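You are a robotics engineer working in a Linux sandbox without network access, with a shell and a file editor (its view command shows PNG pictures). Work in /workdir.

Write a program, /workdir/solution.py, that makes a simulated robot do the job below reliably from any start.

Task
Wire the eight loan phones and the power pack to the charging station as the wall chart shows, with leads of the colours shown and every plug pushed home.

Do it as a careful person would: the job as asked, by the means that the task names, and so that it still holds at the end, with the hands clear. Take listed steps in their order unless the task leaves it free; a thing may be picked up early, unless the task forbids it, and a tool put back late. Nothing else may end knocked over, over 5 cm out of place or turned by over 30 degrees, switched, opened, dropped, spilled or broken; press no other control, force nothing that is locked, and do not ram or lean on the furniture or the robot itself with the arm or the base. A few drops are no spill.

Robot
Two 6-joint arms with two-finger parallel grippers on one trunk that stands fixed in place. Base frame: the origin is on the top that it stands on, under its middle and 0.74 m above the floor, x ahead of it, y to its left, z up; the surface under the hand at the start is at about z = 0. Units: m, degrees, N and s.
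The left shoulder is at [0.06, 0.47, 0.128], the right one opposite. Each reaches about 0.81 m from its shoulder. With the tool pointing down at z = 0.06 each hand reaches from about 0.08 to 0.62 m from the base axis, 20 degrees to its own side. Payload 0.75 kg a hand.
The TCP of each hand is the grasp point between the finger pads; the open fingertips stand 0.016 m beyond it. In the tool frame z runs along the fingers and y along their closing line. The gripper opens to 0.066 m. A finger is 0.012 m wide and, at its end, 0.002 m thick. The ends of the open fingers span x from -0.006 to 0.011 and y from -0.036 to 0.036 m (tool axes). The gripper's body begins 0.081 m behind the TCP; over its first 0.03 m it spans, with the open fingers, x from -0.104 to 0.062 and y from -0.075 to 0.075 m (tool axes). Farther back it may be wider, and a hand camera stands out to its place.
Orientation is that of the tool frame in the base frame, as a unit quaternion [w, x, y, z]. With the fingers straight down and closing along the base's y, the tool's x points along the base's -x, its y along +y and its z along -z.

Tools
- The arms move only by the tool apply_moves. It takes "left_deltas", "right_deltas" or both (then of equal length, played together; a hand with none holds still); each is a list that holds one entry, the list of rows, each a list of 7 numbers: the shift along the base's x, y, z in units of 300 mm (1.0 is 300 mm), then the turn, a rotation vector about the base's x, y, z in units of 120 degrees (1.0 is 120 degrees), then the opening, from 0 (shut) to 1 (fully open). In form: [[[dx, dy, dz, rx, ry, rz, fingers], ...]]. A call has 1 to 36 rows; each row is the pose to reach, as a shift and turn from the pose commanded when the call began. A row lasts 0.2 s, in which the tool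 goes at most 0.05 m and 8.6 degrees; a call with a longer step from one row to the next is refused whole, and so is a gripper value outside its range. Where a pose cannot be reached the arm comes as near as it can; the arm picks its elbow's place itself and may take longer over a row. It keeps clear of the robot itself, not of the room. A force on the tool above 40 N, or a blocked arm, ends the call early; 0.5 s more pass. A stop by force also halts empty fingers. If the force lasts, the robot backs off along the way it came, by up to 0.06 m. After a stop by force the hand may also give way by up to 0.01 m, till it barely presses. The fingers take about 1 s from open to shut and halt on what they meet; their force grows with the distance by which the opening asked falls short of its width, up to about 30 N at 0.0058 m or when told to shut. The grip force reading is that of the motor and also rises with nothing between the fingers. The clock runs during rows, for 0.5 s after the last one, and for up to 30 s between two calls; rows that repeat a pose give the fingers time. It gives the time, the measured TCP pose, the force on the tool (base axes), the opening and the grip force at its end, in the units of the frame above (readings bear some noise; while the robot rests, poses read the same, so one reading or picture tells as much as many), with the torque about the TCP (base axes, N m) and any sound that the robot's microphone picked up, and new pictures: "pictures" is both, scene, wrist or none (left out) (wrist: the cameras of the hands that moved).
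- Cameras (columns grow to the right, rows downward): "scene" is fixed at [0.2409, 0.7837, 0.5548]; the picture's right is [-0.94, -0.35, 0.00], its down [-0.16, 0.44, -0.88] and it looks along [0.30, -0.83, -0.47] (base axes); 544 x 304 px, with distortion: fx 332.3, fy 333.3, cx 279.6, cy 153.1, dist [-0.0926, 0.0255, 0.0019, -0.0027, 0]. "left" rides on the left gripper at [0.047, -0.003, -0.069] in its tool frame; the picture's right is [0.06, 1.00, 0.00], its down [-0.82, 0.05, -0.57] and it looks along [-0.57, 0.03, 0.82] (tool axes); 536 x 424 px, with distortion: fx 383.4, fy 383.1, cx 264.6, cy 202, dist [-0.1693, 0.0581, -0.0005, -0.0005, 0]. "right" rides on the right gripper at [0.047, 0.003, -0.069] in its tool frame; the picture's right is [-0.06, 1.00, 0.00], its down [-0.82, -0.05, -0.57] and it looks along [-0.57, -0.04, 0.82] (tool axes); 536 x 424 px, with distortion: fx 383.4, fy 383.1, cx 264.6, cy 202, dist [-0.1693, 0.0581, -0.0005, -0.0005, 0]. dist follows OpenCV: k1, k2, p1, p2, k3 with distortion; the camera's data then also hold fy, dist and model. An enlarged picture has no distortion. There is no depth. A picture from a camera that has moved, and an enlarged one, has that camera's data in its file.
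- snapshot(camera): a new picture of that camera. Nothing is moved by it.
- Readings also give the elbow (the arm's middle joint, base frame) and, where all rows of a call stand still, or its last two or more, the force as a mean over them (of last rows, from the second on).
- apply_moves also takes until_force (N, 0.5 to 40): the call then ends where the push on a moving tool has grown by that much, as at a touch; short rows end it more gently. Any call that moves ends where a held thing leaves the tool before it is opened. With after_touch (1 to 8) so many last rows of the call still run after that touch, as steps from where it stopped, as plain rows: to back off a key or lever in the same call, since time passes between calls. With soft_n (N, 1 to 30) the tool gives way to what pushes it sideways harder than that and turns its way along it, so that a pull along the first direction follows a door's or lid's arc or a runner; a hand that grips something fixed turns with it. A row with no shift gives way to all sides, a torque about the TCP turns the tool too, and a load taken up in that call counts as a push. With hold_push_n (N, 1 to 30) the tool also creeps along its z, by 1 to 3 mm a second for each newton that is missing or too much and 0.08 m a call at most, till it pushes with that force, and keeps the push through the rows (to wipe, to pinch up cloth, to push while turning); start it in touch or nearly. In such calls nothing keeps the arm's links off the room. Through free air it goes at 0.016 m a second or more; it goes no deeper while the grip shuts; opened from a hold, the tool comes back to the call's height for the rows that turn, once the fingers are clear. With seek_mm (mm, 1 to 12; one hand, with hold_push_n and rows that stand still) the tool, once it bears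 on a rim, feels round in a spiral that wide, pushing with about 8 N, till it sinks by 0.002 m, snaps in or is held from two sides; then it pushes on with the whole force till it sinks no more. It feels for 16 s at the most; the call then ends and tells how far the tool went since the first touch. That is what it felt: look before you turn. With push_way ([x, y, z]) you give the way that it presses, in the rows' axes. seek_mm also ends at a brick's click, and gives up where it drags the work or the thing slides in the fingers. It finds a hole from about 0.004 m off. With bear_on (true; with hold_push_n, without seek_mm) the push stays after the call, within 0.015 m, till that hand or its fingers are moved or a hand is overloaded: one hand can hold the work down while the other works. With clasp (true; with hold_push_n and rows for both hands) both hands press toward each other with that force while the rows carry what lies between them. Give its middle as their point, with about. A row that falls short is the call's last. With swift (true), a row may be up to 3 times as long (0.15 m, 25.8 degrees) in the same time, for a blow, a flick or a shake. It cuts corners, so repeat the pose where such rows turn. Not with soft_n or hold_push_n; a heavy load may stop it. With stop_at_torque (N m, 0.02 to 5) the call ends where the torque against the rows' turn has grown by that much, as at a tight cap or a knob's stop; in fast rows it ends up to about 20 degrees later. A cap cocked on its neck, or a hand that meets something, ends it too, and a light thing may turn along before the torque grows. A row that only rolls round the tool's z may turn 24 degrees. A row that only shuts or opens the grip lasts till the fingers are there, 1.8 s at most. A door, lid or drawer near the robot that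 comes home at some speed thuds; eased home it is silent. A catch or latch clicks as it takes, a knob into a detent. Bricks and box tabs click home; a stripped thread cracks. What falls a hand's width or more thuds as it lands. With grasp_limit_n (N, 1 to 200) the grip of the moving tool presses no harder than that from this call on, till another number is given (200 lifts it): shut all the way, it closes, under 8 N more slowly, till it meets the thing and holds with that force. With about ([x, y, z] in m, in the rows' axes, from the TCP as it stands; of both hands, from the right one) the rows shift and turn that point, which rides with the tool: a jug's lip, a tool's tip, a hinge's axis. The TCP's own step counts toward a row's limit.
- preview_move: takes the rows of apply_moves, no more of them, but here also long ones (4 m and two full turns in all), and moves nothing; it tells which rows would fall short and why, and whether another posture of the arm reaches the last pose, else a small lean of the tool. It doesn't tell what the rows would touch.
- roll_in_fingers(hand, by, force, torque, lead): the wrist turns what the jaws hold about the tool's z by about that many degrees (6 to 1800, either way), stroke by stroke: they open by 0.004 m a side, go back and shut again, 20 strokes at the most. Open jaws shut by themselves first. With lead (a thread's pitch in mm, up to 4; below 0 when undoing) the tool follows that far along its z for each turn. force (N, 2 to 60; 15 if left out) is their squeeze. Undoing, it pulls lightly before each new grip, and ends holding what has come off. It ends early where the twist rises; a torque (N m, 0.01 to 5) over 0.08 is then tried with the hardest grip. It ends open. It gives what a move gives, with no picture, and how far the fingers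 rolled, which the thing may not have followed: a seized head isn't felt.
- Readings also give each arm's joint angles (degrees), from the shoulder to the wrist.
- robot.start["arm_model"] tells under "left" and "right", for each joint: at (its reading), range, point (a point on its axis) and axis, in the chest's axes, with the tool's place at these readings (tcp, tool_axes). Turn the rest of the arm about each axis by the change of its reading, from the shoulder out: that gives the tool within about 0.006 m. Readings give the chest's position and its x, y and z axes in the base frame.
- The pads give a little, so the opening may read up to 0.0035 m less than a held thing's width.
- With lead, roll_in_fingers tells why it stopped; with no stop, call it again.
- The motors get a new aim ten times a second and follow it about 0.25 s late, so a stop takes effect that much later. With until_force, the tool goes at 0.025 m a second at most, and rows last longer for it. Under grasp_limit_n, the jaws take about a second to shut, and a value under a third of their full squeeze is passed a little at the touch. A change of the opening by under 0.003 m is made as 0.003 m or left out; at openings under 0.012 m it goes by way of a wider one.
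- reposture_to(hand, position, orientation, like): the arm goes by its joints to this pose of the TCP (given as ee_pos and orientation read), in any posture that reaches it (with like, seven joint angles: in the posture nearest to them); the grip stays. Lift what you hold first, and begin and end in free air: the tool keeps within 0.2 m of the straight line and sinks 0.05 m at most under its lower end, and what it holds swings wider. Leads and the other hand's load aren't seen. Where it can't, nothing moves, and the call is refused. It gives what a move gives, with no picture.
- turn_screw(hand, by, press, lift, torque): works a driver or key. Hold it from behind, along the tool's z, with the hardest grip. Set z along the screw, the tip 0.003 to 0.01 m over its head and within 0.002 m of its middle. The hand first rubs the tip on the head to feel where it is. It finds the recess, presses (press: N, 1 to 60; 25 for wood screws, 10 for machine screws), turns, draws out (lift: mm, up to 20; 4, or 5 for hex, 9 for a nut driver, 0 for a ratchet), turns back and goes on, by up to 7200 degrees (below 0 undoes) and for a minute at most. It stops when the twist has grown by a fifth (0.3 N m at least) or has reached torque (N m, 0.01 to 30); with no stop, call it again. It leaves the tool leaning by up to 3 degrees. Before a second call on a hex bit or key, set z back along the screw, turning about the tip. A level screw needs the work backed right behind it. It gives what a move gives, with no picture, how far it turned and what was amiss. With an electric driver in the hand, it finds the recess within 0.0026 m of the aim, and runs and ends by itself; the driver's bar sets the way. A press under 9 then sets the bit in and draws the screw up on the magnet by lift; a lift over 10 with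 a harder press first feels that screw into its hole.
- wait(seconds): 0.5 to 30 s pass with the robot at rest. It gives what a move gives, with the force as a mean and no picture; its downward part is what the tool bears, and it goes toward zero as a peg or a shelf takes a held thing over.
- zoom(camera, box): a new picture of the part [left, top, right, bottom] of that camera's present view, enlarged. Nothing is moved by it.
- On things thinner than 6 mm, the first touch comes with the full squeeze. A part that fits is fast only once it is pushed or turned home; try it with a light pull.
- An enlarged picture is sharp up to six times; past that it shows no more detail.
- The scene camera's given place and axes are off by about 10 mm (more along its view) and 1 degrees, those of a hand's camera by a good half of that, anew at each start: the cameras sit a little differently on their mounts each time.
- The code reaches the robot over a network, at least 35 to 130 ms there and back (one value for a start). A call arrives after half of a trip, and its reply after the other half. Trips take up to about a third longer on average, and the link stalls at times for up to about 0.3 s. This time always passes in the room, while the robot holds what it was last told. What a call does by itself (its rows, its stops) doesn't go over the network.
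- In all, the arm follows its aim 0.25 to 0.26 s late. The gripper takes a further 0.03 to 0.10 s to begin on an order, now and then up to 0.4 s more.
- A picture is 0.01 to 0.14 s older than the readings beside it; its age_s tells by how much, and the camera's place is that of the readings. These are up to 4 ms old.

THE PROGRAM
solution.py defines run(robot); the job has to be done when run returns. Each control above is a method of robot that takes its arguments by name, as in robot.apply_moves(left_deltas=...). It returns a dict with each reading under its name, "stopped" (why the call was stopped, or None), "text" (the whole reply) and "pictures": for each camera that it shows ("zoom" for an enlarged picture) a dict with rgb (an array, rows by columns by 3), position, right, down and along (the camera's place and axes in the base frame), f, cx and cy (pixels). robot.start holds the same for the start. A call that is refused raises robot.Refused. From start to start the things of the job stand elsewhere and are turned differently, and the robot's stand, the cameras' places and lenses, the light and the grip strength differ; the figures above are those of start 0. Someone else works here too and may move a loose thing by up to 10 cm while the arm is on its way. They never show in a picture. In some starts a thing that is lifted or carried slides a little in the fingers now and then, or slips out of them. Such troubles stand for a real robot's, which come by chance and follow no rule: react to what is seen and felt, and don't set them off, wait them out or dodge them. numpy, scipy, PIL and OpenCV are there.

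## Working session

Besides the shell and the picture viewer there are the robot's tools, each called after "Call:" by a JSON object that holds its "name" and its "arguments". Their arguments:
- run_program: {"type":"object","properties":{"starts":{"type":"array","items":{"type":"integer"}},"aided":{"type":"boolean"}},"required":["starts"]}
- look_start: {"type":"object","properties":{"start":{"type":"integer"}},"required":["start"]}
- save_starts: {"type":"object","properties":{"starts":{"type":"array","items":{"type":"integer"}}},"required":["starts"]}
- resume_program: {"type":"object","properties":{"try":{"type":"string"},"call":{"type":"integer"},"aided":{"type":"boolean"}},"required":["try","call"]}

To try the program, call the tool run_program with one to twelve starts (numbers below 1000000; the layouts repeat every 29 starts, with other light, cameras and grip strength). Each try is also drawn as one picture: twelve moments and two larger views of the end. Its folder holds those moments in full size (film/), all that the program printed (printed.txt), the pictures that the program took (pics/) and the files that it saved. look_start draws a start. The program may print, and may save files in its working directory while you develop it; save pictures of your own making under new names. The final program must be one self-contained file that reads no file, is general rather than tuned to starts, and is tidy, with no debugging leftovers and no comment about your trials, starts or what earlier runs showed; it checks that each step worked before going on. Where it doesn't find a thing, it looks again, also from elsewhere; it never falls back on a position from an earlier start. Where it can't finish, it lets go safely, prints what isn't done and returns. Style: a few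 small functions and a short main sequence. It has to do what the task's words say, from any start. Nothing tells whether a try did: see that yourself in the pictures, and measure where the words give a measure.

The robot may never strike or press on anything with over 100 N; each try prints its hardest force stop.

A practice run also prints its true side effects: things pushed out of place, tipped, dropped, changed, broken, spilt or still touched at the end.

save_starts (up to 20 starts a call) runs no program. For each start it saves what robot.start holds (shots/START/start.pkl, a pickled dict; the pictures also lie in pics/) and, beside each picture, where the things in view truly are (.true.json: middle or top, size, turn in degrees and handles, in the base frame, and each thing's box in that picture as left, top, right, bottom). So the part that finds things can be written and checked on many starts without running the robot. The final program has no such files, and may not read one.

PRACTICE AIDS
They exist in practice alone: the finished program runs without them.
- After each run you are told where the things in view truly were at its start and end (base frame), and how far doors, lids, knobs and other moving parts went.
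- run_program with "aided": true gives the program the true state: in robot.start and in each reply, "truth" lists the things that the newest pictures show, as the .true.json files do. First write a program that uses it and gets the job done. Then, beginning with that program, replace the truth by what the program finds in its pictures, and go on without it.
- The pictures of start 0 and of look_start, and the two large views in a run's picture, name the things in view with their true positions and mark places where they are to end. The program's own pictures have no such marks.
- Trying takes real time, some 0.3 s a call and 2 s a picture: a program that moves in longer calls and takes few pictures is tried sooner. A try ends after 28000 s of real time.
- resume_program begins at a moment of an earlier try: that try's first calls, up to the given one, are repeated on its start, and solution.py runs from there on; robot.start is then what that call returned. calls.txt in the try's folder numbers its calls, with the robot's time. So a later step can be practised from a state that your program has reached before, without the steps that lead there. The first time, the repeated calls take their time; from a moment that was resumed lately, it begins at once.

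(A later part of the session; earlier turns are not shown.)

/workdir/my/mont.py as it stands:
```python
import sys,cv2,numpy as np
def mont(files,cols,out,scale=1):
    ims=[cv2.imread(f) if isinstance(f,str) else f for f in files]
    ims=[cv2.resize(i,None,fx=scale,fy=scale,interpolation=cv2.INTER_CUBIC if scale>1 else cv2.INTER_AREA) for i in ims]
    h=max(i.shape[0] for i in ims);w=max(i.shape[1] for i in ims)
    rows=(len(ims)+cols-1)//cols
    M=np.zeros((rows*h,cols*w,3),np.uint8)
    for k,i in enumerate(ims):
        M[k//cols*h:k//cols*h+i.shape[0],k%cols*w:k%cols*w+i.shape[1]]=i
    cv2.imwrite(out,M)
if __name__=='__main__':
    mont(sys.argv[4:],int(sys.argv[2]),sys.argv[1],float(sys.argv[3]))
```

View /workdir/my/m.png

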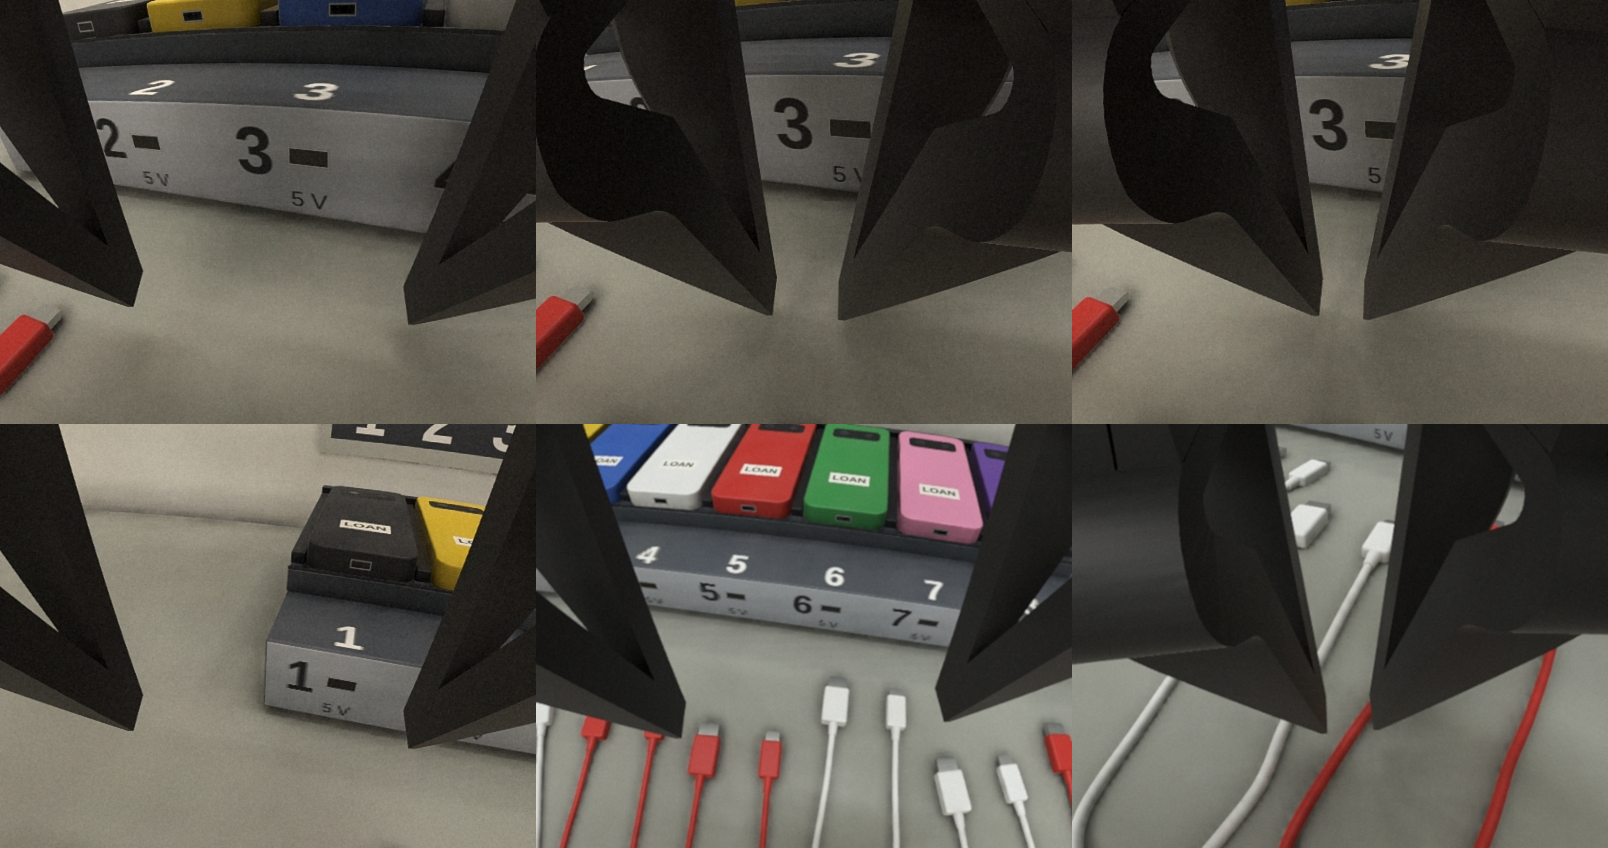

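```bash
cd /workdir; python3 - <<'E'
import pickle,numpy as np,sys,cv2
np.set_printoptions(precision=1,suppress=True,linewidth=200)
L=pickle.load(open(f'runs/005_start29/log.pkl','rb'))
for i,r in enumerate(L[:27]):
    print(i,*[ (np.array(r[h+'_ee_pos'])-r['cmd'][h][0])*1000 for h in('left','right')],r['left_ft_force'],r['right_ft_force'],r['time_s'],[l[:150] for l in r['text'].split('\n') if not l.startswith(('left','right','chest','time'))])
print(L[5].keys())
for i,r in list(enumerate(L))[31:60]+list(enumerate(L))[88:116]:
    print(i,(r['cmd']['left'][0]-L[31]['cmd']['left'][0])*1000,(np.array(r['left_ee_pos'])-L[31]['left_ee_pos'])*1000,r['left_ft_force'],r['left_joint angles']) if 0 else None
L=pickle.load(open(f'runs/005_start58/log.pkl','rb'))
for i,r in list(enumerate(L))[31:53]+list(enumerate(L))[88:110]:
    print(i,(r['cmd']['left'][0]-L[31]['cmd']['left'][0])*1000,(np.array(r['left_ee_pos'])-L[31]['left_ee_pos'])*1000,r['left_ft_force'],r['left_joint angles'])
E
```

```text
0 [0. 0. 0.] [0. 0. 0.] [-0.4, -1.5, 1.2] [0.0, -0.1, 0.8] 0.0 []
1 [-3.5  2.2 -0.6] [-0.7 -1.5  5.5] [11.7, -7.2, -1.3] [3.3, 3.0, 5.0] 2.2 []
2 [-0.7  2.6 -2. ] [-2.6 -1.9  0.8] [11.6, -7.4, 0.1] [-18.0, -19.4, -5.2] 4.0 []
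3 [-3.1  1.8  4.4] [  1.1  -2.9 -11.6] [-11.5, 6.6, -6.3] [12.1, 16.2, 4.2] 5.6 []
4 [-1.9  1.7 10.7] [-4.  -0.6  6.4] [2.0, -0.6, 5.4] [1.0, 2.9, 5.4] 7.2 []
5 [-0.9  3.4 -1.6] [ -3.1  -0.  -10.9] [11.4, -10.2, -0.3] [10.6, 14.3, -0.6] 8.6 []
6 [-3.5  3.5  5. ] [ -3.   -2.8 -12.8] [-12.1, 9.3, -6.1] [1.4, 1.0, -7.2] 10.2 []
7 [0.1 4.  3.2] [-4.  -3.5  4.7] [4.4, -5.8, 0.2] [-11.5, -9.1, -0.5] 11.9 []
8 [-2.8  4.1  4.6] [-2.2 -0.8 -5.5] [-10.0, 11.2, -2.5] [11.6, 11.0, 0.2] 13.3 []
9 [-1.   3.7  2.5] [-0.7 -2.8 -9.6] [-9.5, 15.4, -5.9] [-0.5, 1.5, -9.4] 14.7 []
10 [0.3 3.9 8.2] [-2.3 -3.5 -2.3] [1.9, -2.4, 6.4] [10.2, 5.8, -1.6] 16.3 []
11 [-4.2  2.2  1.1] [-4.9 -3.4 -6.4] [-16.0, 21.5, -3.9] [0.4, 1.1, -9.1] 17.7 []
12 [-1.8  3.2 -0.5] [ 0.9 -0.1  1. ] [-11.0, 26.8, -8.9] [9.9, 6.3, 1.5] 19.1 []
13 [-0.5  2.1 -0.7] [-4.4 -1.6  6.3] [2.2, -6.0, 1.6] [-9.5, -2.5, 1.0] 20.6 []
14 [-2.8  0.8  1.8] [ 0.4 -0.8  2.6] [-9.4, 20.6, -3.5] [11.2, 2.9, -1.9] 22.2 []
15 [-55.5   8.7 -67.2] [-84.9   4.5 -49.5] [-4.8, 8.8, 0.1] [-9.9, -2.5, -3.3] 23.0 []
16 [-32.2   2.8 -41.5] [-75.6   2.7 -40.8] [16.7, -28.0, 17.6] [10.4, -2.2, 14.4] 24.6 []
17 [-51.4  10.  -76.3] [-85.4   1.2 -48.8] [7.5, -23.3, 2.6] [-9.0, -4.2, -0.8] 26.1 []
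18 [-57.7  10.2 -67.7] [-84.2   1.1 -53.7] [-10.8, 24.9, -3.9] [3.0, -0.2, -9.5] 27.4 []
19 [-26.9   7.6 -36.8] [-79.6   5.6 -41.2] [19.5, -16.0, 17.6] [-1.2, 0.5, 11.2] 29.4 []
20 [-56.2  11.3 -75.3] [-85.5   3.  -47.7] [3.0, -11.0, -3.9] [-9.7, -5.8, -1.6] 31.2 []
21 [-56.6  13.4 -79.6] [-83.9   2.1 -56.7] [-0.5, 0.8, -7.0] [0.5, -0.3, -9.2] 32.6 []
22 [-61.7  -2.5 -36.1] [-79.6   4.4 -41.6] [-12.5, -0.5, 35.8] [2.6, 0.5, 10.5] 34.2 []
23 [-56.3  10.7 -74.2] [-85.1   2.3 -47.8] [5.5, -12.6, -5.6] [-8.8, -8.6, -1.1] 35.8 []
24 [-58.   12.4 -77.7] [-82.2   0.9 -59.4] [-0.7, -0.5, -9.0] [1.6, -0.6, -7.8] 37.4 []
25 [-45.2   3.5 -39. ] [-76.9  -0.2 -42.9] [-3.2, 5.5, 4.5] [-0.6, -4.9, -5.1] 39.1 ['stops so far: 1, the hardest at 47 N', 'stopped in row 5 (left hand): the force on the tool passed its limit at 47 N (the readings are from after the stop); the commanded pose is now the mea']
26 [-45.3   0.5 -43.3] [-75.5   3.7 -36.2] [8.4, -11.5, -2.7] [-6.3, -11.7, -0.3] 40.5 ['stops so far: 1, the hardest at 47 N']
dict_keys(['stopped', 'text', 'time_s', 'left_ee_pos', 'left_orientation', 'left_ft_force', 'left_moment', 'left_width', 'left_finger_force', 'left_joint angles', 'left_elbow', 'right_ee_pos', 'right_orientation', 'right_ft_force', 'right_moment', 'right_width', 'right_finger_force', 'right_joint angles', 'right_elbow', "left joints allow a turn about the tool's z of", "right joints allow a turn about the tool's z of", 'chest position', 'chest axes', 'truth', 'pictures', 'cmd', 'real'])
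31 [0. 0. 0.] [0. 0. 0.] [-9.4, 14.1, -0.6] [53.2, 30.7, 0.0, 84.9, -17.5, 63.4, 78.2]
32 [2. 0. 0.] [ 0.8 -1.3  0.2] [-10.4, 12.9, -0.3] [53.2, 30.9, 0.0, 84.5, -17.5, 63.5, 78.1]
33 [4. 0. 0.] [ 2.9 -0.8  0.3] [-10.9, 13.9, -0.9] [53.0, 31.0, 0.0, 84.2, -17.5, 63.6, 77.8]
34 [6. 0. 0.] [ 4.7  0.1 -0.8] [-10.5, 12.8, -0.7] [52.8, 31.3, 0.0, 84.0, -17.5, 63.6, 77.5]
35 [8. 0. 0.] [ 6.9 -0.4 -0.9] [-10.3, 13.6, 0.0] [52.6, 31.6, 0.0, 83.6, -17.4, 63.6, 77.3]
36 [10.  0.  0.] [ 9.3 -0.9 -1.2] [-10.9, 13.2, -0.5] [52.4, 31.9, 0.0, 83.1, -17.4, 63.7, 77.1]
37 [12.  0.  0.] [12.  -0.3 -1.1] [-11.5, 12.7, -0.2] [52.1, 32.1, 0.0, 82.7, -17.4, 63.8, 76.8]
38 [14.  0.  0.] [13.9 -0.1 -1. ] [-11.7, 12.6, 0.0] [51.9, 32.2, 0.0, 82.4, -17.4, 63.8, 76.5]
39 [12.  0.  0.] [13.9  0.  -1. ] [-1.7, 3.0, 2.1] [51.9, 32.3, 0.0, 82.4, -17.3, 63.9, 76.5]
40 [10.  0.  0.] [12.7 -0.2 -1.5] [6.2, -5.7, 2.3] [52.0, 32.3, 0.0, 82.5, -17.3, 63.9, 76.8]
41 [8. 0. 0.] [10.9  0.1 -3. ] [4.6, -6.8, 2.8] [52.2, 32.3, 0.0, 82.8, -17.3, 63.9, 76.9]
42 [6. 0. 0.] [ 8.6  1.4 -5.1] [7.7, -8.6, 1.5] [52.3, 32.3, 0.0, 83.2, -17.3, 63.9, 77.1]
43 [4. 0. 0.] [ 7.2  0.6 -5.7] [7.5, -8.5, 0.4] [52.5, 32.3, 0.0, 83.3, -17.3, 63.9, 77.3]
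44 [2. 0. 0.] [ 4.8  1.3 -7.8] [8.0, -9.6, 0.6] [52.7, 32.3, 0.0, 83.7, -17.3, 63.8, 77.5]
45 [0. 0. 0.] [ 2.9  0.3 -8.3] [7.6, -10.8, 1.1] [52.9, 32.3, 0.0, 83.9, -17.3, 63.8, 77.8]
46 [-2.  0.  0.] [ 1.7  1.  -9.8] [8.6, -12.2, -1.6] [53.0, 32.3, 0.0, 84.1, -17.3, 63.7, 78.0]
47 [-4.  0.  0.] [ -1.2   1.4 -11.9] [8.5, -11.1, -1.9] [53.2, 32.3, 0.0, 84.6, -17.3, 63.5, 78.4]
48 [-6.  0.  0.] [ -2.    1.2 -11.9] [12.2, -15.3, -1.7] [53.3, 32.2, 0.0, 84.9, -17.5, 63.4, 79.0]
49 [-8.  0.  0.] [ -3.8   2.1 -11.9] [12.5, -14.4, -0.1] [53.5, 31.9, 0.0, 85.3, -17.7, 63.4, 79.3]
50 [-10.   0.   0.] [ -6.1   2.6 -12. ] [12.8, -12.7, -0.2] [53.7, 31.7, 0.0, 85.7, -17.8, 63.3, 79.7]
51 [-12.   0.   0.] [ -7.3   2.4 -12.2] [13.1, -13.3, -0.7] [53.9, 31.6, 0.0, 86.0, -17.8, 63.3, 79.9]
52 [-14.   0.   0.] [ -9.3   2.4 -11.8] [13.6, -13.4, -0.6] [54.1, 31.4, 0.0, 86.3, -17.8, 63.2, 80.2]
88 [0. 0. 2.] [ -0.3  -1.8 -11.9] [3.5, -5.5, -4.5] [53.3, 32.7, 0.0, 83.8, -17.3, 63.8, 78.4]
89 [0. 0. 4.] [  0.1  -0.6 -11.9] [6.8, -10.3, -4.9] [53.2, 32.7, 0.0, 83.8, -17.3, 63.9, 78.2]
90 [0. 0. 6.] [ -0.3   0.1 -11.6] [6.8, -10.6, -4.6] [53.2, 32.7, 0.0, 83.8, -17.3, 64.1, 78.1]
91 [0. 0. 8.] [ -1.    1.1 -11.3] [2.0, -4.3, -8.0] [53.2, 32.6, 0.0, 83.9, -17.3, 64.5, 78.0]
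92 [ 0.  0. 10.] [-1.1  1.8 -9.9] [2.0, -3.5, -7.5] [53.2, 32.5, 0.0, 83.8, -17.3, 64.8, 77.9]
93 [ 0.  0. 12.] [-1.7  2.6 -8.6] [-0.1, 0.2, -8.1] [53.2, 32.3, 0.0, 83.8, -17.2, 65.2, 77.8]
94 [ 0.  0. 14.] [-1.5  2.7 -7.2] [-0.2, 0.9, -9.0] [53.2, 32.2, 0.0, 83.7, -17.2, 65.4, 77.7]
95 [ 0.  0. 12.] [-1.4  2.6 -6.6] [4.9, -6.3, -4.4] [53.2, 32.2, 0.0, 83.7, -17.2, 65.4, 77.7]
96 [ 0.  0. 10.] [-1.1  1.7 -6.4] [5.6, -8.1, -4.1] [53.2, 32.2, 0.0, 83.7, -17.2, 65.2, 77.7]
97 [0. 0. 8.] [-0.7  1.2 -6.3] [4.3, -5.5, -2.5] [53.2, 32.1, 0.0, 83.7, -17.2, 65.0, 77.7]
98 [0. 0. 6.] [ 0.   0.5 -6.1] [5.0, -8.1, -1.0] [53.2, 32.1, 0.0, 83.7, -17.2, 64.8, 77.8]
99 [0. 0. 4.] [ 0.7 -0.7 -6.5] [6.7, -9.9, -0.4] [53.2, 32.1, 0.0, 83.7, -17.2, 64.3, 77.9]
100 [0. 0. 2.] [ 0.7 -0.5 -7.1] [6.9, -10.5, 1.1] [53.2, 32.1, 0.0, 83.9, -17.2, 64.1, 78.0]
101 [0. 0. 0.] [ 0.6 -0.8 -7.8] [6.1, -10.2, 1.9] [53.2, 32.1, 0.0, 84.0, -17.3, 63.8, 78.1]
102 [ 0.  0. -2.] [ 0.9 -1.2 -8.3] [4.9, -7.9, 2.5] [53.2, 32.1, 0.0, 84.1, -17.3, 63.5, 78.2]
103 [ 0.  0. -4.] [ 1.1 -1.5 -8.4] [4.5, -7.1, 1.5] [53.2, 32.1, 0.0, 84.2, -17.3, 63.3, 78.3]
104 [ 0.  0. -6.] [  0.4  -0.2 -11. ] [5.9, -7.6, 2.5] [53.2, 32.1, 0.0, 84.7, -17.4, 62.8, 78.5]
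105 [ 0.  0. -8.] [  0.7  -0.5 -11.2] [3.7, -5.1, 2.0] [53.2, 32.1, 0.0, 84.8, -17.4, 62.6, 78.6]
106 [  0.   0. -10.] [  0.6  -0.8 -11.8] [3.0, -5.6, 3.0] [53.2, 32.1, 0.0, 84.9, -17.5, 62.3, 78.6]
107 [  0.   0. -12.] [  1.1  -1.4 -11.9] [2.3, -5.2, 3.8] [53.2, 32.1, 0.0, 84.9, -17.5, 62.1, 78.7]
108 [  0.   0. -14.] [  0.9  -1.3 -12.7] [4.1, -6.2, 6.5] [53.2, 32.1, 0.0, 85.0, -17.5, 61.9, 78.8]
109 [  0.   0. -12.] [  0.9  -1.3 -12.7] [0.4, -3.9, 5.5] [53.2, 32.1, 0.0, 85.1, -17.6, 61.9, 78.8]
```

```bash
cd /workdir; python3 - <<'E'
import pickle,numpy as np,sys,cv2
L=pickle.load(open(f'runs/005_start29/log.pkl','rb'))
print(L[15]['text']); print(L[14]['cmd']['left'][0],L[15]['cmd']['left'][0],L[14]['left_joint angles'],L[14]['left_ft_force']); print([k for k in L[15] if k not in L[14]])
for s in (0,58):
  L=pickle.load(open(f'runs/005_start{s}/log.pkl','rb'))
  print([(i,round(L[i]['time_s']-L[i-1]['time_s'],1),int(1000*np.linalg.norm(np.array(r['left_ee_pos'])-r['cmd']['left'][0]))) for i,r in enumerate(L[:26]) if i])
E
sed -n 13,17p runs/005_start29/calls.txt
```

```text
time_s: 23.0
left_ee_pos: [0.3408, -0.0403, 0.1028]
left_orientation: [0.074, 0.014, 0.997, 0.033]
left_ft_force: [-4.8, 8.8, 0.1]
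left_moment: [-0.13, -0.2, 0.03]
left_width: 0.066
left_finger_force: 0.1
left_joint angles: [64.3, 59.8, 0.0, 16.1, -9.5, 103.5, 60.4]
left_elbow: [0.1849, 0.2091, 0.227]
left hand out of reach, approached as far as the arm can: row 1 (row 1: the arm is stretched; short by 0.021 m and 4.0 degrees)
right_ee_pos: [0.3366, -0.3845, 0.1205]
right_orientation: [0.085, -0.053, 0.994, -0.032]
right_ft_force: [-9.9, -2.5, -3.3]
right_moment: [0.05, -0.3, 0.04]
right_width: 0.066
right_finger_force: 0.1
right_joint angles: [21.6, -14.2, 0.0, 127.0, -7.5, 59.3, 18.8]
right_elbow: [0.045, -0.4762, 0.4329]
left joints allow a turn about the tool's z of: [230.0, -110.0]
right joints allow a turn about the tool's z of: [150.0, -190.0]
chest position: [0.0001, 0.0001, 0.128]
chest axes: [[1.0, 0.0, 0.0], [0.0, 1.0, 0.0], [0.0, 0.0, 1.0]]
[ 0.34193563 -0.04136277  0.1       ] [ 0.39630637 -0.04903276  0.17      ] [64.6, 57.5, 0.0, 21.0, -9.8, 100.7, 60.6] [-9.4, 20.6, -3.5]
['left hand out of reach, approached as far as the arm can']
[(1, 2.0, 2), (2, 1.8, 4), (3, 1.7, 5), (4, 1.6, 9), (5, 1.4, 3), (6, 1.7, 5), (7, 1.6, 3), (8, 1.4, 6), (9, 1.5, 4), (10, 1.6, 7), (11, 1.5, 4), (12, 1.4, 2), (13, 1.4, 9), (14, 1.4, 7), (15, 0.9, 86), (16, 1.7, 51), (17, 1.5, 92), (18, 1.5, 86), (19, 2.0, 46), (20, 1.9, 93), (21, 1.4, 101), (22, 1.6, 69), (23, 1.7, 92), (24, 1.6, 97), (25, 1.9, 58)]
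[(1, 2.4, 11), (2, 1.8, 5), (3, 1.6, 5), (4, 1.7, 8), (5, 1.4, 4), (6, 1.6, 3), (7, 1.6, 4), (8, 1.5, 5), (9, 1.4, 7), (10, 1.6, 8), (11, 1.4, 5), (12, 1.4, 4), (13, 1.4, 12), (14, 1.6, 6), (15, 0.8, 85), (16, 1.8, 52), (17, 1.1, 82), (18, 1.5, 83), (19, 1.4, 40), (20, 1.8, 49), (21, 1.5, 42), (22, 1.6, 37), (23, 1.6, 44), (24, 1.7, 46), (25, 1.7, 34)]
13 20.6 s apply_moves
14 22.2 s apply_moves
15 23.0 s apply_moves
16 24.6 s apply_moves
17 26.1 s apply_moves
```

```bash
cd /workdir; cat > my/geo.py <<'E'
import numpy as np, cv2, pickle
from scipy.spatial.transform import Rotation as Rot
np.set_printoptions(precision=4,suppress=True,linewidth=200)
def pose(R=np.eye(3),p=(0,0,0)):
    T=np.eye(4);T[:3,:3]=R;T[:3,3]=p;return T
def expm(v): return pose(Rot.from_rotvec(v[3:]).as_matrix(),v[:3])
def logm(T): return np.r_[T[:3,3],Rot.from_matrix(T[:3,:3]).as_rotvec()]
inv=np.linalg.inv
def app(T,P): return np.asarray(P)@T[:3,:3].T+T[:3,3]
def campose(p): return pose(Rot.from_matrix(np.c_[p['right'],p['down'],p['along']]).as_matrix(),p['position'])
def KD(p): return np.array([[p['f'],0,p['cx']],[0,p.get('fy',p['f']),p['cy']],[0,0,1.]]),np.array(p.get('dist',np.zeros(5)),float)
def proj(p,C):
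    k1,k2,p1,p2,k3=p.get('dist',np.zeros(5))
    z=np.maximum(C[...,2],1e-3);x=C[...,0]/z;y=C[...,1]/z;r=np.minimum(x*x+y*y,2);s=1+r*(k1+r*k2)
    return np.stack([p['cx']+p['f']*(x*s+2*p1*x*y+p2*(r+2*x*x)),p['cy']+p.get('fy',p['f'])*(y*s+p1*(r+2*y*y)+2*p2*x*y)],-1)
def rays(p,uv):
    K,D=KD(p);n=cv2.undistortPointsIter(np.array(uv,float).reshape(-1,1,2),K,D,None,None,(3,30,1e-9)).reshape(-1,2)
    return np.c_[n,np.ones(len(n))]
def rect(p,T,o,du,dv,w,h,img=None):
    P=np.array(o)+np.arange(w)[None,:,None]*np.array(du)+np.arange(h)[:,None,None]*np.array(dv)
    uv=proj(p,app(inv(T),P)).astype(np.float32)
    return cv2.remap(p['rgb'] if img is None else img,uv[...,0],uv[...,1],cv2.INTER_LINEAR)
def toolpose(r,h):
    q=r[h+'_orientation'];return pose(Rot.from_quat(q[1:]+q[:1]).as_matrix(),r[h+'_ee_pos'])
E
python3 - <<'E'
import sys;sys.path.insert(0,'my')
from geo import *
from mont import mont
L=pickle.load(open(f'runs/005_start0/log.pkl','rb'))
ims=[]
for i in(2,3,6,9,11,12):
    p=L[i]['pictures']['right'];im=p['rgb'][:,:,::-1].copy()
    for x in range(0,536,50): cv2.line(im,(x,0),(x,5),(255,0,0));cv2.putText(im,str(x),(x,14),0,0.3,(255,0,0))
    for x in range(0,424,50): cv2.line(im,(0,x),(5,x),(0,255,255));cv2.putText(im,str(x),(6,x+3),0,0.3,(0,255,255))
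    ims.append(im)
mont(ims,3,'my/m.png')
print(L[3]['truth'][:2])
E
```

```text
[{'name': 'white lead', 'centre': [0.19, 0.214, 0.002], 'corners': [[0.267, 0.203, 0.004], [0.26, 0.243, 0.004], [0.13, 0.22, 0.002], [0.135, 0.192, 0.002]], 'top_z': 0.004}, {'name': 'wide plug', 'centre': [0.28, 0.245, 0.004], 'size': [0.016, 0.008, 0.042], 'yaw': -83.0, 'tilt': 90, 'foot_top_z': [0.0, 0.009]}]
```

View /workdir/my/m.png

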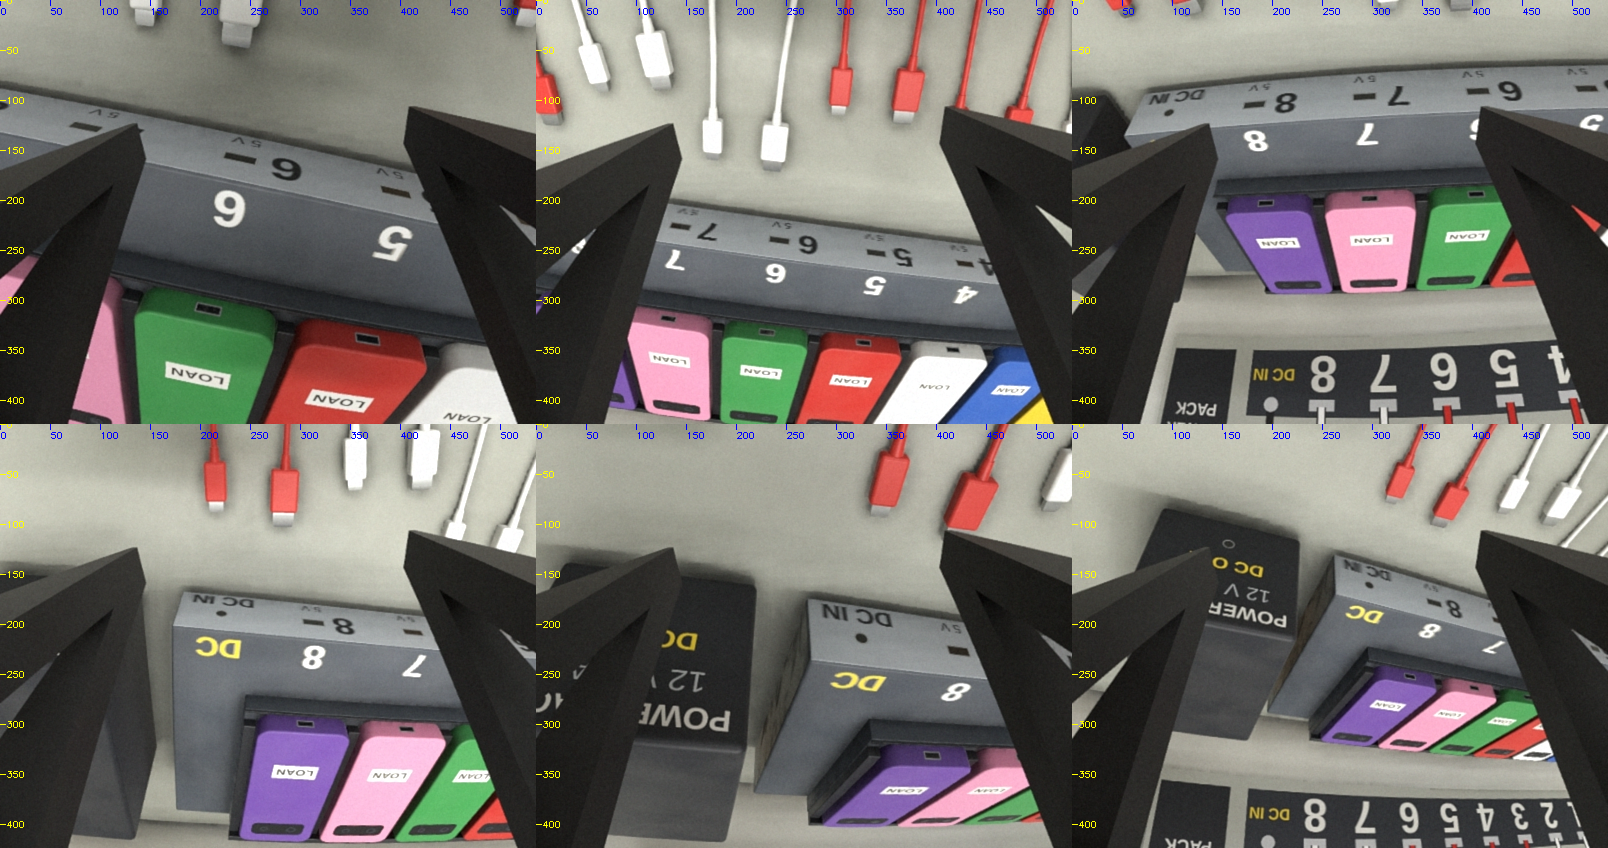

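```bash
cd /workdir; python3 - <<'E'
import sys;sys.path.insert(0,'my')
from geo import *
from mont import mont
L=pickle.load(open(f'runs/005_start0/log.pkl','rb'))
x,Ts=pickle.load(open('my/ba0.pkl','rb'))
ims=[]
s=0.0004
for i,T in zip((2,11),(Ts[0],Ts[4])):
    p=L[i]['pictures']['right']
    y0=0.05 if i==2 else -0.10
    a=rect(p,T,(0,y0,0.05),(0,-s,0),(0,0,-s),600,140)
    b=rect(p,T,(0.045,y0,x[3]),(0,-s,0),(-s,0,0),600,120)
    c=rect(p,T,(x[4],y0,0.08),(0,-s,0),(0,0,-s),600,110)
    d=rect(p,T,(0.18,y0,x[7]),(0,-s,0),(-s,0,0),600,360)
    ims.append(np.vstack([d,c,b,a])[:,:,::-1])
mont(ims,2,'my/m.png')
E
```

```text
(no output)
```

View /workdir/my/m.png

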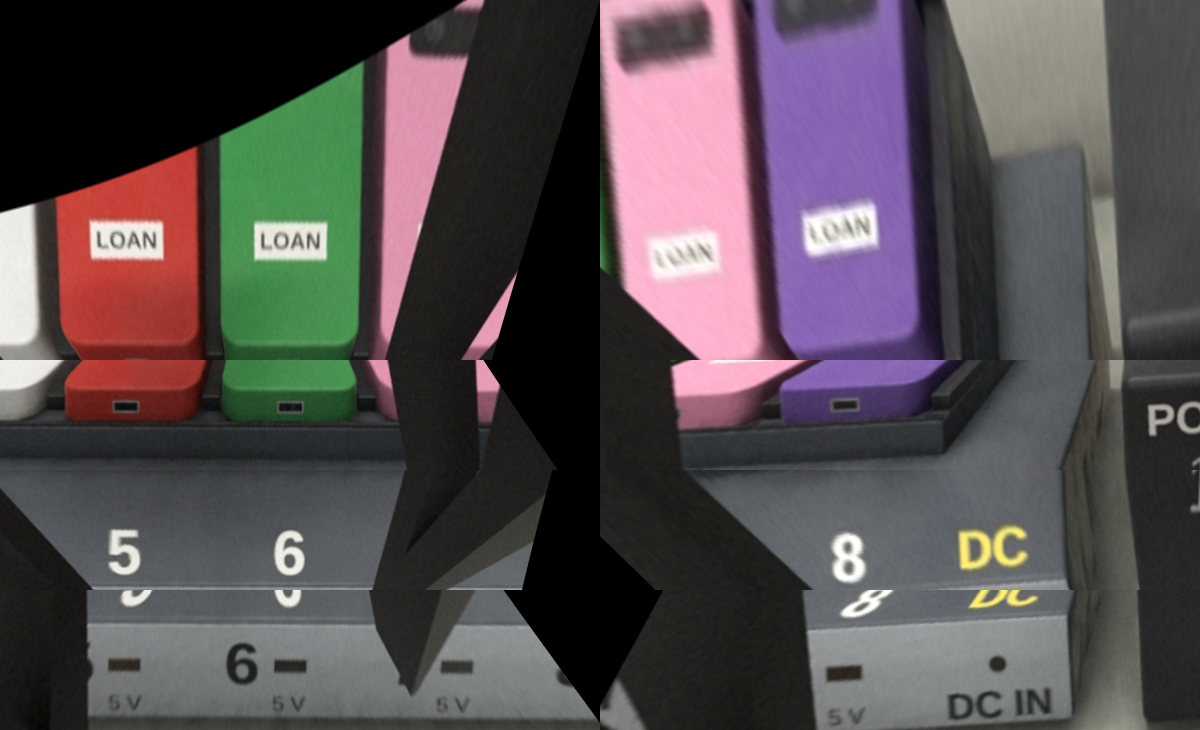

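```bash
cd /workdir; sed -i 's/    y=(5-j)\*g\[0\]/    y=(5-j)*g[0]+(0.005 if j==9 else 0)/' my/ba0.py; python3 my/ba0.py
cat > my/feat.py <<'E'
import sys;sys.path.insert(0,'/workdir/my')
from geo import *
from scipy.optimize import least_squares
FRONT=((0,-1,0),(0,0,-1));TOP=((0,-1,0),(-1,0,0))
def template(kind,s,j=0):
    W,H={'port':(.019,.011),'dc':(.014,.012),'sock':(.016,.009),'label':(.038,.024),'top':(.022,.022),'num':(.018,.022),'bar':(.048,.022)}[kind]
    w,h=int(W/s/2)*2+1,int(H/s/2)*2+1
    u,v=np.meshgrid((np.arange(w)-w//2)*s,(np.arange(h)-h//2)*s)
    box=lambda a,b:np.clip((a/2-abs(u))/s+.5,0,1)*np.clip((b/2-abs(v))/s+.5,0,1)
    if kind=='port': t=-box(.013,.0053)
    if kind=='dc': t=-np.clip((.0032-np.hypot(u,v))/s+.5,0,1)
    if kind=='sock': t=-box(.0092,.0036)
    if kind=='label': t=box(.029,.015)-0.35*box(.024,.008)
    if kind=='bar': t=-box(.038,.014)
    if kind in('top','num'):
        im=np.zeros((200,200),np.uint8);cv2.putText(im,str(j),(40,150),0,4,255,17)
        x,y,a,b=cv2.boundingRect(im);k=b/.017;kx=a/.0115
        t=cv2.remap(cv2.GaussianBlur(im.astype(np.float32),(0,0),k*s*.6),(x+a/2+u*kx).astype('f'),(y+b/2+v*k).astype('f'),1)/255*(1 if kind=='top' else -1)
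    return cv2.GaussianBlur(t.astype('f'),(0,0),0.7)
def feats():
    F={}
    for j in range(1,9):
        y=(5-j)*.066
        F['port',j]=(0,y,.020);F['num',j]=(0,y+.019,.021);F['top',j]=(.012,y,.038);F['sock',j]=(.046,y,.0615);F['label',j]=(.085,y,.070)
    F['dc',9]=(0,-.198-.061,.020)
    return {k:np.array(v) for k,v in F.items()}
def match(p,T,key,P,reach,gray):
    du,dv=map(np.array,TOP if key[0] in('top','label','bar') else FRONT)
    C=app(inv(T),P)
    if C[2]<.03: return
    uv=proj(p,C)
    if not(-20<uv[0]<556 and -20<uv[1]<444) or np.hypot(*C[:2])>1.1*C[2]: return
    s=C[2]/p['f']*0.8;t=template(key[0],s,key[1]);n=int(reach/s)+2
    h,w=t.shape[0]+2*n,t.shape[1]+2*n
    im=rect(p,T,P-du*s*(w//2)-dv*s*(h//2),du*s,dv*s,w,h,gray)
    r=cv2.matchTemplate(im+np.random.rand(*im.shape).astype('f')*2,t,cv2.TM_CCOEFF_NORMED)
    y,x=np.unravel_index(r.argmax(),r.shape)
    if not(0<x<2*n and 0<y<2*n) or r[y,x]<0.62: return
    sub=lambda a,b,c:(a-c)/(2*(a-2*b+c))
    Q=P+du*s*(x-n+sub(*r[y,x-1:x+2]))+dv*s*(y-n+sub(*r[y-1:y+2,x]))
    return proj(p,app(inv(T),Q)),r[y,x]
def locate(p,T0,F,reaches=(.02,.008,.003,.002)):
    gray=p['rgb'].astype('f').mean(2);T=T0;x=np.zeros(6)
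    for reach in reaches:
        M={k:m for k,P in F.items() if (m:=match(p,T,k,P,reach,gray))}
        if len(M)<4: return None,{}
        P=np.array([F[k] for k in M]);U=np.array([m[0] for m in M.values()])
        f=lambda x:np.r_[(proj(p,app(inv(T0@expm(x)),P))-U).ravel(),x/[.02,.02,.02,.1,.1,.1]]
        for fs in(reach*1000,reach*300):
            x=least_squares(f,x,loss='cauchy',f_scale=fs,x_scale=[.01,.01,.01,.05,.05,.05]).x
        T=T0@expm(x)
    e=np.linalg.norm(f(x)[:-6].reshape(-1,2),axis=1)
    return T,{k:m[0] for (k,m),d in zip(M.items(),e) if d<5}
if __name__=='__main__':
    x,_=pickle.load(open('my/ba0.pkl','rb'));S=expm(x[9:15]);F=feats();out=[]
    for s in(0,29,58):
        L=pickle.load(open(f'runs/005_start{s}/log.pkl','rb'))
        for h in('left','right'):
            E=np.eye(4);o=[]
            for i,r in enumerate(L):
                if h not in r.get('pictures',{}): continue
                p=r['pictures'][h];S=expm([.437,0,0,0,0,0]);T0=inv(S)@campose(p)
                T,M=locate(p,T0@E,F)
                o.append(len(M))
                if len(M)>=8: E=inv(T0)@T;out.append(dict(s=s,h=h,i=i,T=T,M=M,p=p,q=r[h+'_joint angles'],r={k:v for k,v in r.items() if k!='pictures'}))
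            print(s,h,o)
    pickle.dump(out,open('my/obs.pkl','wb'))
E
time python3 my/feat.py
```

```text
[ 0.0666  0.0197  0.0124  0.0386  0.0472  0.0612  0.0869  0.0699  0.027   0.439  -0.004   0.0093  0.0444  0.0501 -0.029  -0.0037 -0.0026  0.002  -0.0209  0.0501 -0.0758] 1.4883343302633683
[[ 0.0004 -0.0007 -0.0007 -0.0119  0.0023  0.0246]
 [-0.0008  0.0004  0.001  -0.0218  0.0003  0.0229]
 [ 0.0014  0.0009 -0.0005 -0.0131  0.0127  0.0257]
 [-0.0004 -0.0001  0.0001  0.0095 -0.0159 -0.0095]
 [-0.0016 -0.001  -0.0011  0.0176  0.0144 -0.0382]
 [ 0.0009  0.0003  0.0014  0.0188 -0.0118 -0.0284]]
0 left [0, 0, 0, 0, 0, 11, 13, 8, 11, 14, 9, 10, 18, 14, 9, 11, 8, 6, 10, 9, 9, 13, 6, 7, 13, 4, 9, 14, 5, 4, 14, 0, 0, 0, 0, 0, 0, 0, 0, 0, 0, 0, 0, 0, 0, 0]
0 right [15, 9, 10, 17, 11, 12, 15, 4, 6, 9, 6, 5, 10, 0, 0, 0, 0, 0, 0, 0, 0, 0, 5, 4, 8, 17, 11, 12, 6, 13, 15, 6, 5, 5, 5, 4, 7, 5, 4, 4, 5, 5, 7, 5, 0, 0]
29 left [0, 0, 0, 0, 0, 0, 0, 8, 7, 17, 9, 10, 16, 12, 8, 9, 6, 5, 11, 9, 8, 14, 5, 7, 13, 0, 9, 15, 5, 5, 16, 0, 0, 0, 0, 0, 0, 0, 0, 0, 0, 0, 0, 0, 0, 0]
29 right [0, 0, 0, 0, 0, 0, 0, 0, 0, 0, 0, 0, 0, 0, 0, 0, 0, 0, 0, 0, 0, 0, 0, 0, 0, 9, 6, 0, 0, 6, 9, 0, 0, 0, 0, 0, 0, 0, 0, 0, 0, 0, 0, 0, 0, 0]
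58 left [5, 0, 0, 0, 4, 10, 12, 8, 11, 16, 9, 10, 18, 13, 12, 12, 8, 9, 11, 8, 13, 15, 8, 7, 12, 6, 6, 11, 0, 0, 6, 5, 5, 5, 6, 5, 6, 6, 5, 5, 6, 5, 5, 6, 0, 0]
58 right [0, 0, 0, 0, 0, 0, 15, 5, 5, 8, 5, 4, 8, 0, 0, 0, 0, 0, 11, 8, 0, 20, 0, 12, 24, 13, 17, 27, 0, 0, 23, 0, 0, 0, 0, 0, 0, 0, 0, 0, 0, 0, 0, 0, 0, 0]
real	0m27.868s
user	0m27.527s
sys	0m0.496s
```

```bash
cd /workdir; cat > my/glob.py <<'E'
E
rm my/glob.py; cat > my/coarse.py <<'E'
import sys;sys.path.insert(0,'/workdir/my')
from feat import *
HUES={2:48,3:220,5:2,6:128,7:335,8:266}
def colour_points(p):
    hsv=cv2.cvtColor(cv2.GaussianBlur(p['rgb'],(0,0),1).astype('f')/255,cv2.COLOR_RGB2HSV);P=[];U=[]
    for j,h in HUES.items():
        m=((abs((hsv[...,0]-h+180)%360-180)<(14 if j in(5,7) else 24))&(hsv[...,1]>(.2 if j==7 else .38))&(hsv[...,2]>.2)).astype(np.uint8)
        cs,hi=cv2.findContours(m,cv2.RETR_CCOMP,cv2.CHAIN_APPROX_NONE)
        best={}
        for c,k in zip(cs,hi[0] if hi is not None else []):
            if k[3]>=0 and cv2.contourArea(c)>80 and cv2.contourArea(cs[k[3]])>1500:
                mm=np.zeros_like(m);cv2.drawContours(mm,[c],0,1,-1);M=cv2.moments(c)
                lab=hsv[...,2][mm>0].mean()>.42
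                if M['m00']>best.get(lab,(0,))[0]: best[lab]=(M['m00'],M['m10']/M['m00'],M['m01']/M['m00'])
        for lab,b in best.items(): P.append((.087 if lab else .165,(5-j)*.066,.070));U.append(b[1:])
    return np.array(P),np.array(U)
def coarse(p,T0,sig=(.1,.1,.01,.07,.07,.15)):
    P,U=colour_points(p)
    if len(P)<1: return
    def Tf(x): return pose(Rot.from_rotvec(x[3:]).as_matrix()@T0[:3,:3],T0[:3,3]+x[:3])
    x=least_squares(lambda x:np.r_[((proj(p,app(inv(Tf(x)),P))-U)/np.where(P[:,:1]>.1,6,2)).ravel(),x/sig],np.zeros(6)).x
    return Tf(x)
if __name__=='__main__':
    F=feats();out=[]
    for s in(0,29,58):
        L=pickle.load(open(f'runs/005_start{s}/log.pkl','rb'))
        for h in('left','right'):
            o=[]
            for i,r in enumerate(L):
                if h not in r.get('pictures',{}): continue
                p=r['pictures'][h];S=expm([.437,0,0,0,0,0]);T0=coarse(p,inv(S)@campose(p),(.015,.015,.01,.07,.07,.07))
                if T0 is None: o.append(-1);continue
                T,M=locate(p,T0,F,(.012,.005,.002))
                o.append(len(M))
                if len(M)>=7: out.append(dict(s=s,h=h,i=i,T=T,M=M,p=p,q=r[h+'_joint angles'],r={k:v for k,v in r.items() if k!='pictures'}))
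            print(s,h,o)
    pickle.dump(out,open('my/obs.pkl','wb'))
E
python3 my/coarse.py
cat > my/ba1.py <<'E'
import sys;sys.path.insert(0,'/workdir/my')
from feat import *
from scipy.sparse import lil_matrix
O=[o for o in pickle.load(open('my/obs.pkl','rb')) if len(o['M'])>=9]
F=feats();keys=list(F);X0=np.array([F[k] for k in keys])
def geom(g):
    X=X0.copy()
    for n,(k,j) in enumerate(keys):
        if k=='sock': X[n]+=(g[0],g[1],g[2])
        if k=='label': X[n]+=(g[3],g[4],g[5])
        if k=='dc': X[n]+=(0,g[6],g[7])
        if k=='top': X[n]+=(g[9+j*2-2],g[9+j*2-1],g[8])
        if k=='num': X[n]+=(0,g[25+j*2-2],g[25+j*2-1])
    return X
NG=41
idx=[[keys.index(k) for k in o['M']] for o in O];U=[np.array(list(o['M'].values())) for o in O]
def f(x):
    X=geom(x[:NG])
    return np.concatenate([(proj(o['p'],app(inv(o['T']@expm(x[NG+6*i:NG+6+6*i])),X[idx[i]]))-U[i]).ravel() for i,o in enumerate(O)]+[x[:NG]/.003])
n=NG+6*len(O);x=np.zeros(n);J=lil_matrix((len(f(x)),n));J[:,:NG]=1;r=0
for i in range(len(O)): J[r:r+2*len(idx[i]),NG+6*i:NG+6+6*i]=1;r+=2*len(idx[i])
from scipy.optimize._numdiff import approx_derivative
for it in range(8):
    r=f(x);Jm=approx_derivative(f,x,sparsity=J,abs_step=1e-6).toarray();w=1/(1+(r/.5)**2);w[-NG:]=1
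    x-=np.linalg.solve(Jm.T@(Jm*w[:,None]),Jm.T@(w*r))
print(len(O),np.median(abs(f(x))))
X=geom(x[:NG])
for k,P in zip(keys,X):
    if k[1] in(5,9) or k[0] in('top','num'): print(k,np.round((P-(0,(5-k[1])*.066,0))*1000,2))
for i,o in enumerate(O): o['T']=o['T']@expm(x[NG+6*i:NG+6+6*i])
pickle.dump((dict(zip(keys,X)),O),open('my/ba1.pkl','wb'))
E
python3 my/ba1.py
```

```text
0 left [17, -1, -1, 11, -1, 9, 14, 8, 9, 14, 9, 10, 18, 0, 0, 9, -1, -1, 9, 9, 0, 0, 0, 0, 12, -1, -1, 10, -1, 0, 14, -1, -1, -1, -1, -1, -1, -1, -1, -1, -1, -1, -1, -1, -1, -1]
0 right [15, 0, 0, 17, 9, 0, 15, -1, 0, 9, 0, 0, 10, -1, 0, -1, -1, -1, 0, -1, -1, 0, -1, 0, 8, -1, 11, 12, -1, 0, 15, -1, -1, -1, -1, -1, -1, -1, -1, -1, -1, -1, -1, -1, -1, -1]
29 left [16, -1, -1, 12, -1, 6, 15, 0, 9, 17, 9, 10, 16, 0, 8, 9, -1, -1, 8, 9, 0, 0, 0, 0, 11, -1, -1, 11, -1, 0, 16, -1, -1, -1, -1, -1, -1, -1, -1, -1, -1, -1, -1, -1, -1, -1]
29 right [13, 0, 0, 14, 9, 0, 14, -1, 0, 6, 0, 0, 6, -1, -1, -1, -1, -1, 0, -1, -1, -1, -1, 0, 8, -1, 10, 12, -1, 0, 13, -1, -1, -1, -1, -1, -1, -1, -1, -1, -1, -1, -1, -1, -1, -1]
58 left [21, -1, 4, 11, -1, 9, 12, 8, 11, 16, 9, 10, 18, 12, 12, 10, -1, 0, 0, 8, 0, 15, 0, 0, 12, -1, 5, 11, -1, -1, 6, 0, 0, -1, -1, 0, -1, 0, 0, -1, -1, -1, -1, -1, -1, -1]
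58 right [14, 0, 0, 17, 8, 0, 15, -1, 0, 8, 0, 0, 8, -1, -1, -1, -1, -1, 11, -1, -1, 20, -1, 0, 24, -1, 15, 27, -1, -1, 23, -1, -1, -1, -1, -1, -1, -1, -1, -1, -1, -1, -1, -1, -1, -1]
68 0.06413164155441109
('num', 1) [ 0.   21.54 20.36]
('top', 1) [12.54  2.73 38.45]
('num', 2) [ 0.   19.45 20.78]
('top', 2) [12.42  0.68 38.45]
('num', 3) [ 0.   19.27 19.81]
('top', 3) [11.6   0.4  38.45]
('num', 4) [ 0.   18.68 20.01]
('top', 4) [11.62 -0.42 38.45]
('port', 5) [ 0.  0. 20.]
('num', 5) [ 0.   19.17 20.32]
('top', 5) [11.89  0.39 38.45]
('sock', 5) [46.16 -0.   61.06]
('label', 5) [85.   -0.03 70.53]
('num', 6) [ 0.   19.09 20.23]
('top', 6) [12.1   0.25 38.45]
('num', 7) [ 0.   19.34 20.44]
('top', 7) [12.81  0.31 38.45]
('num', 8) [ 0.   19.19 20.15]
('top', 8) [12.01  0.25 38.45]
('dc', 9) [ 0.  5. 20.]
```

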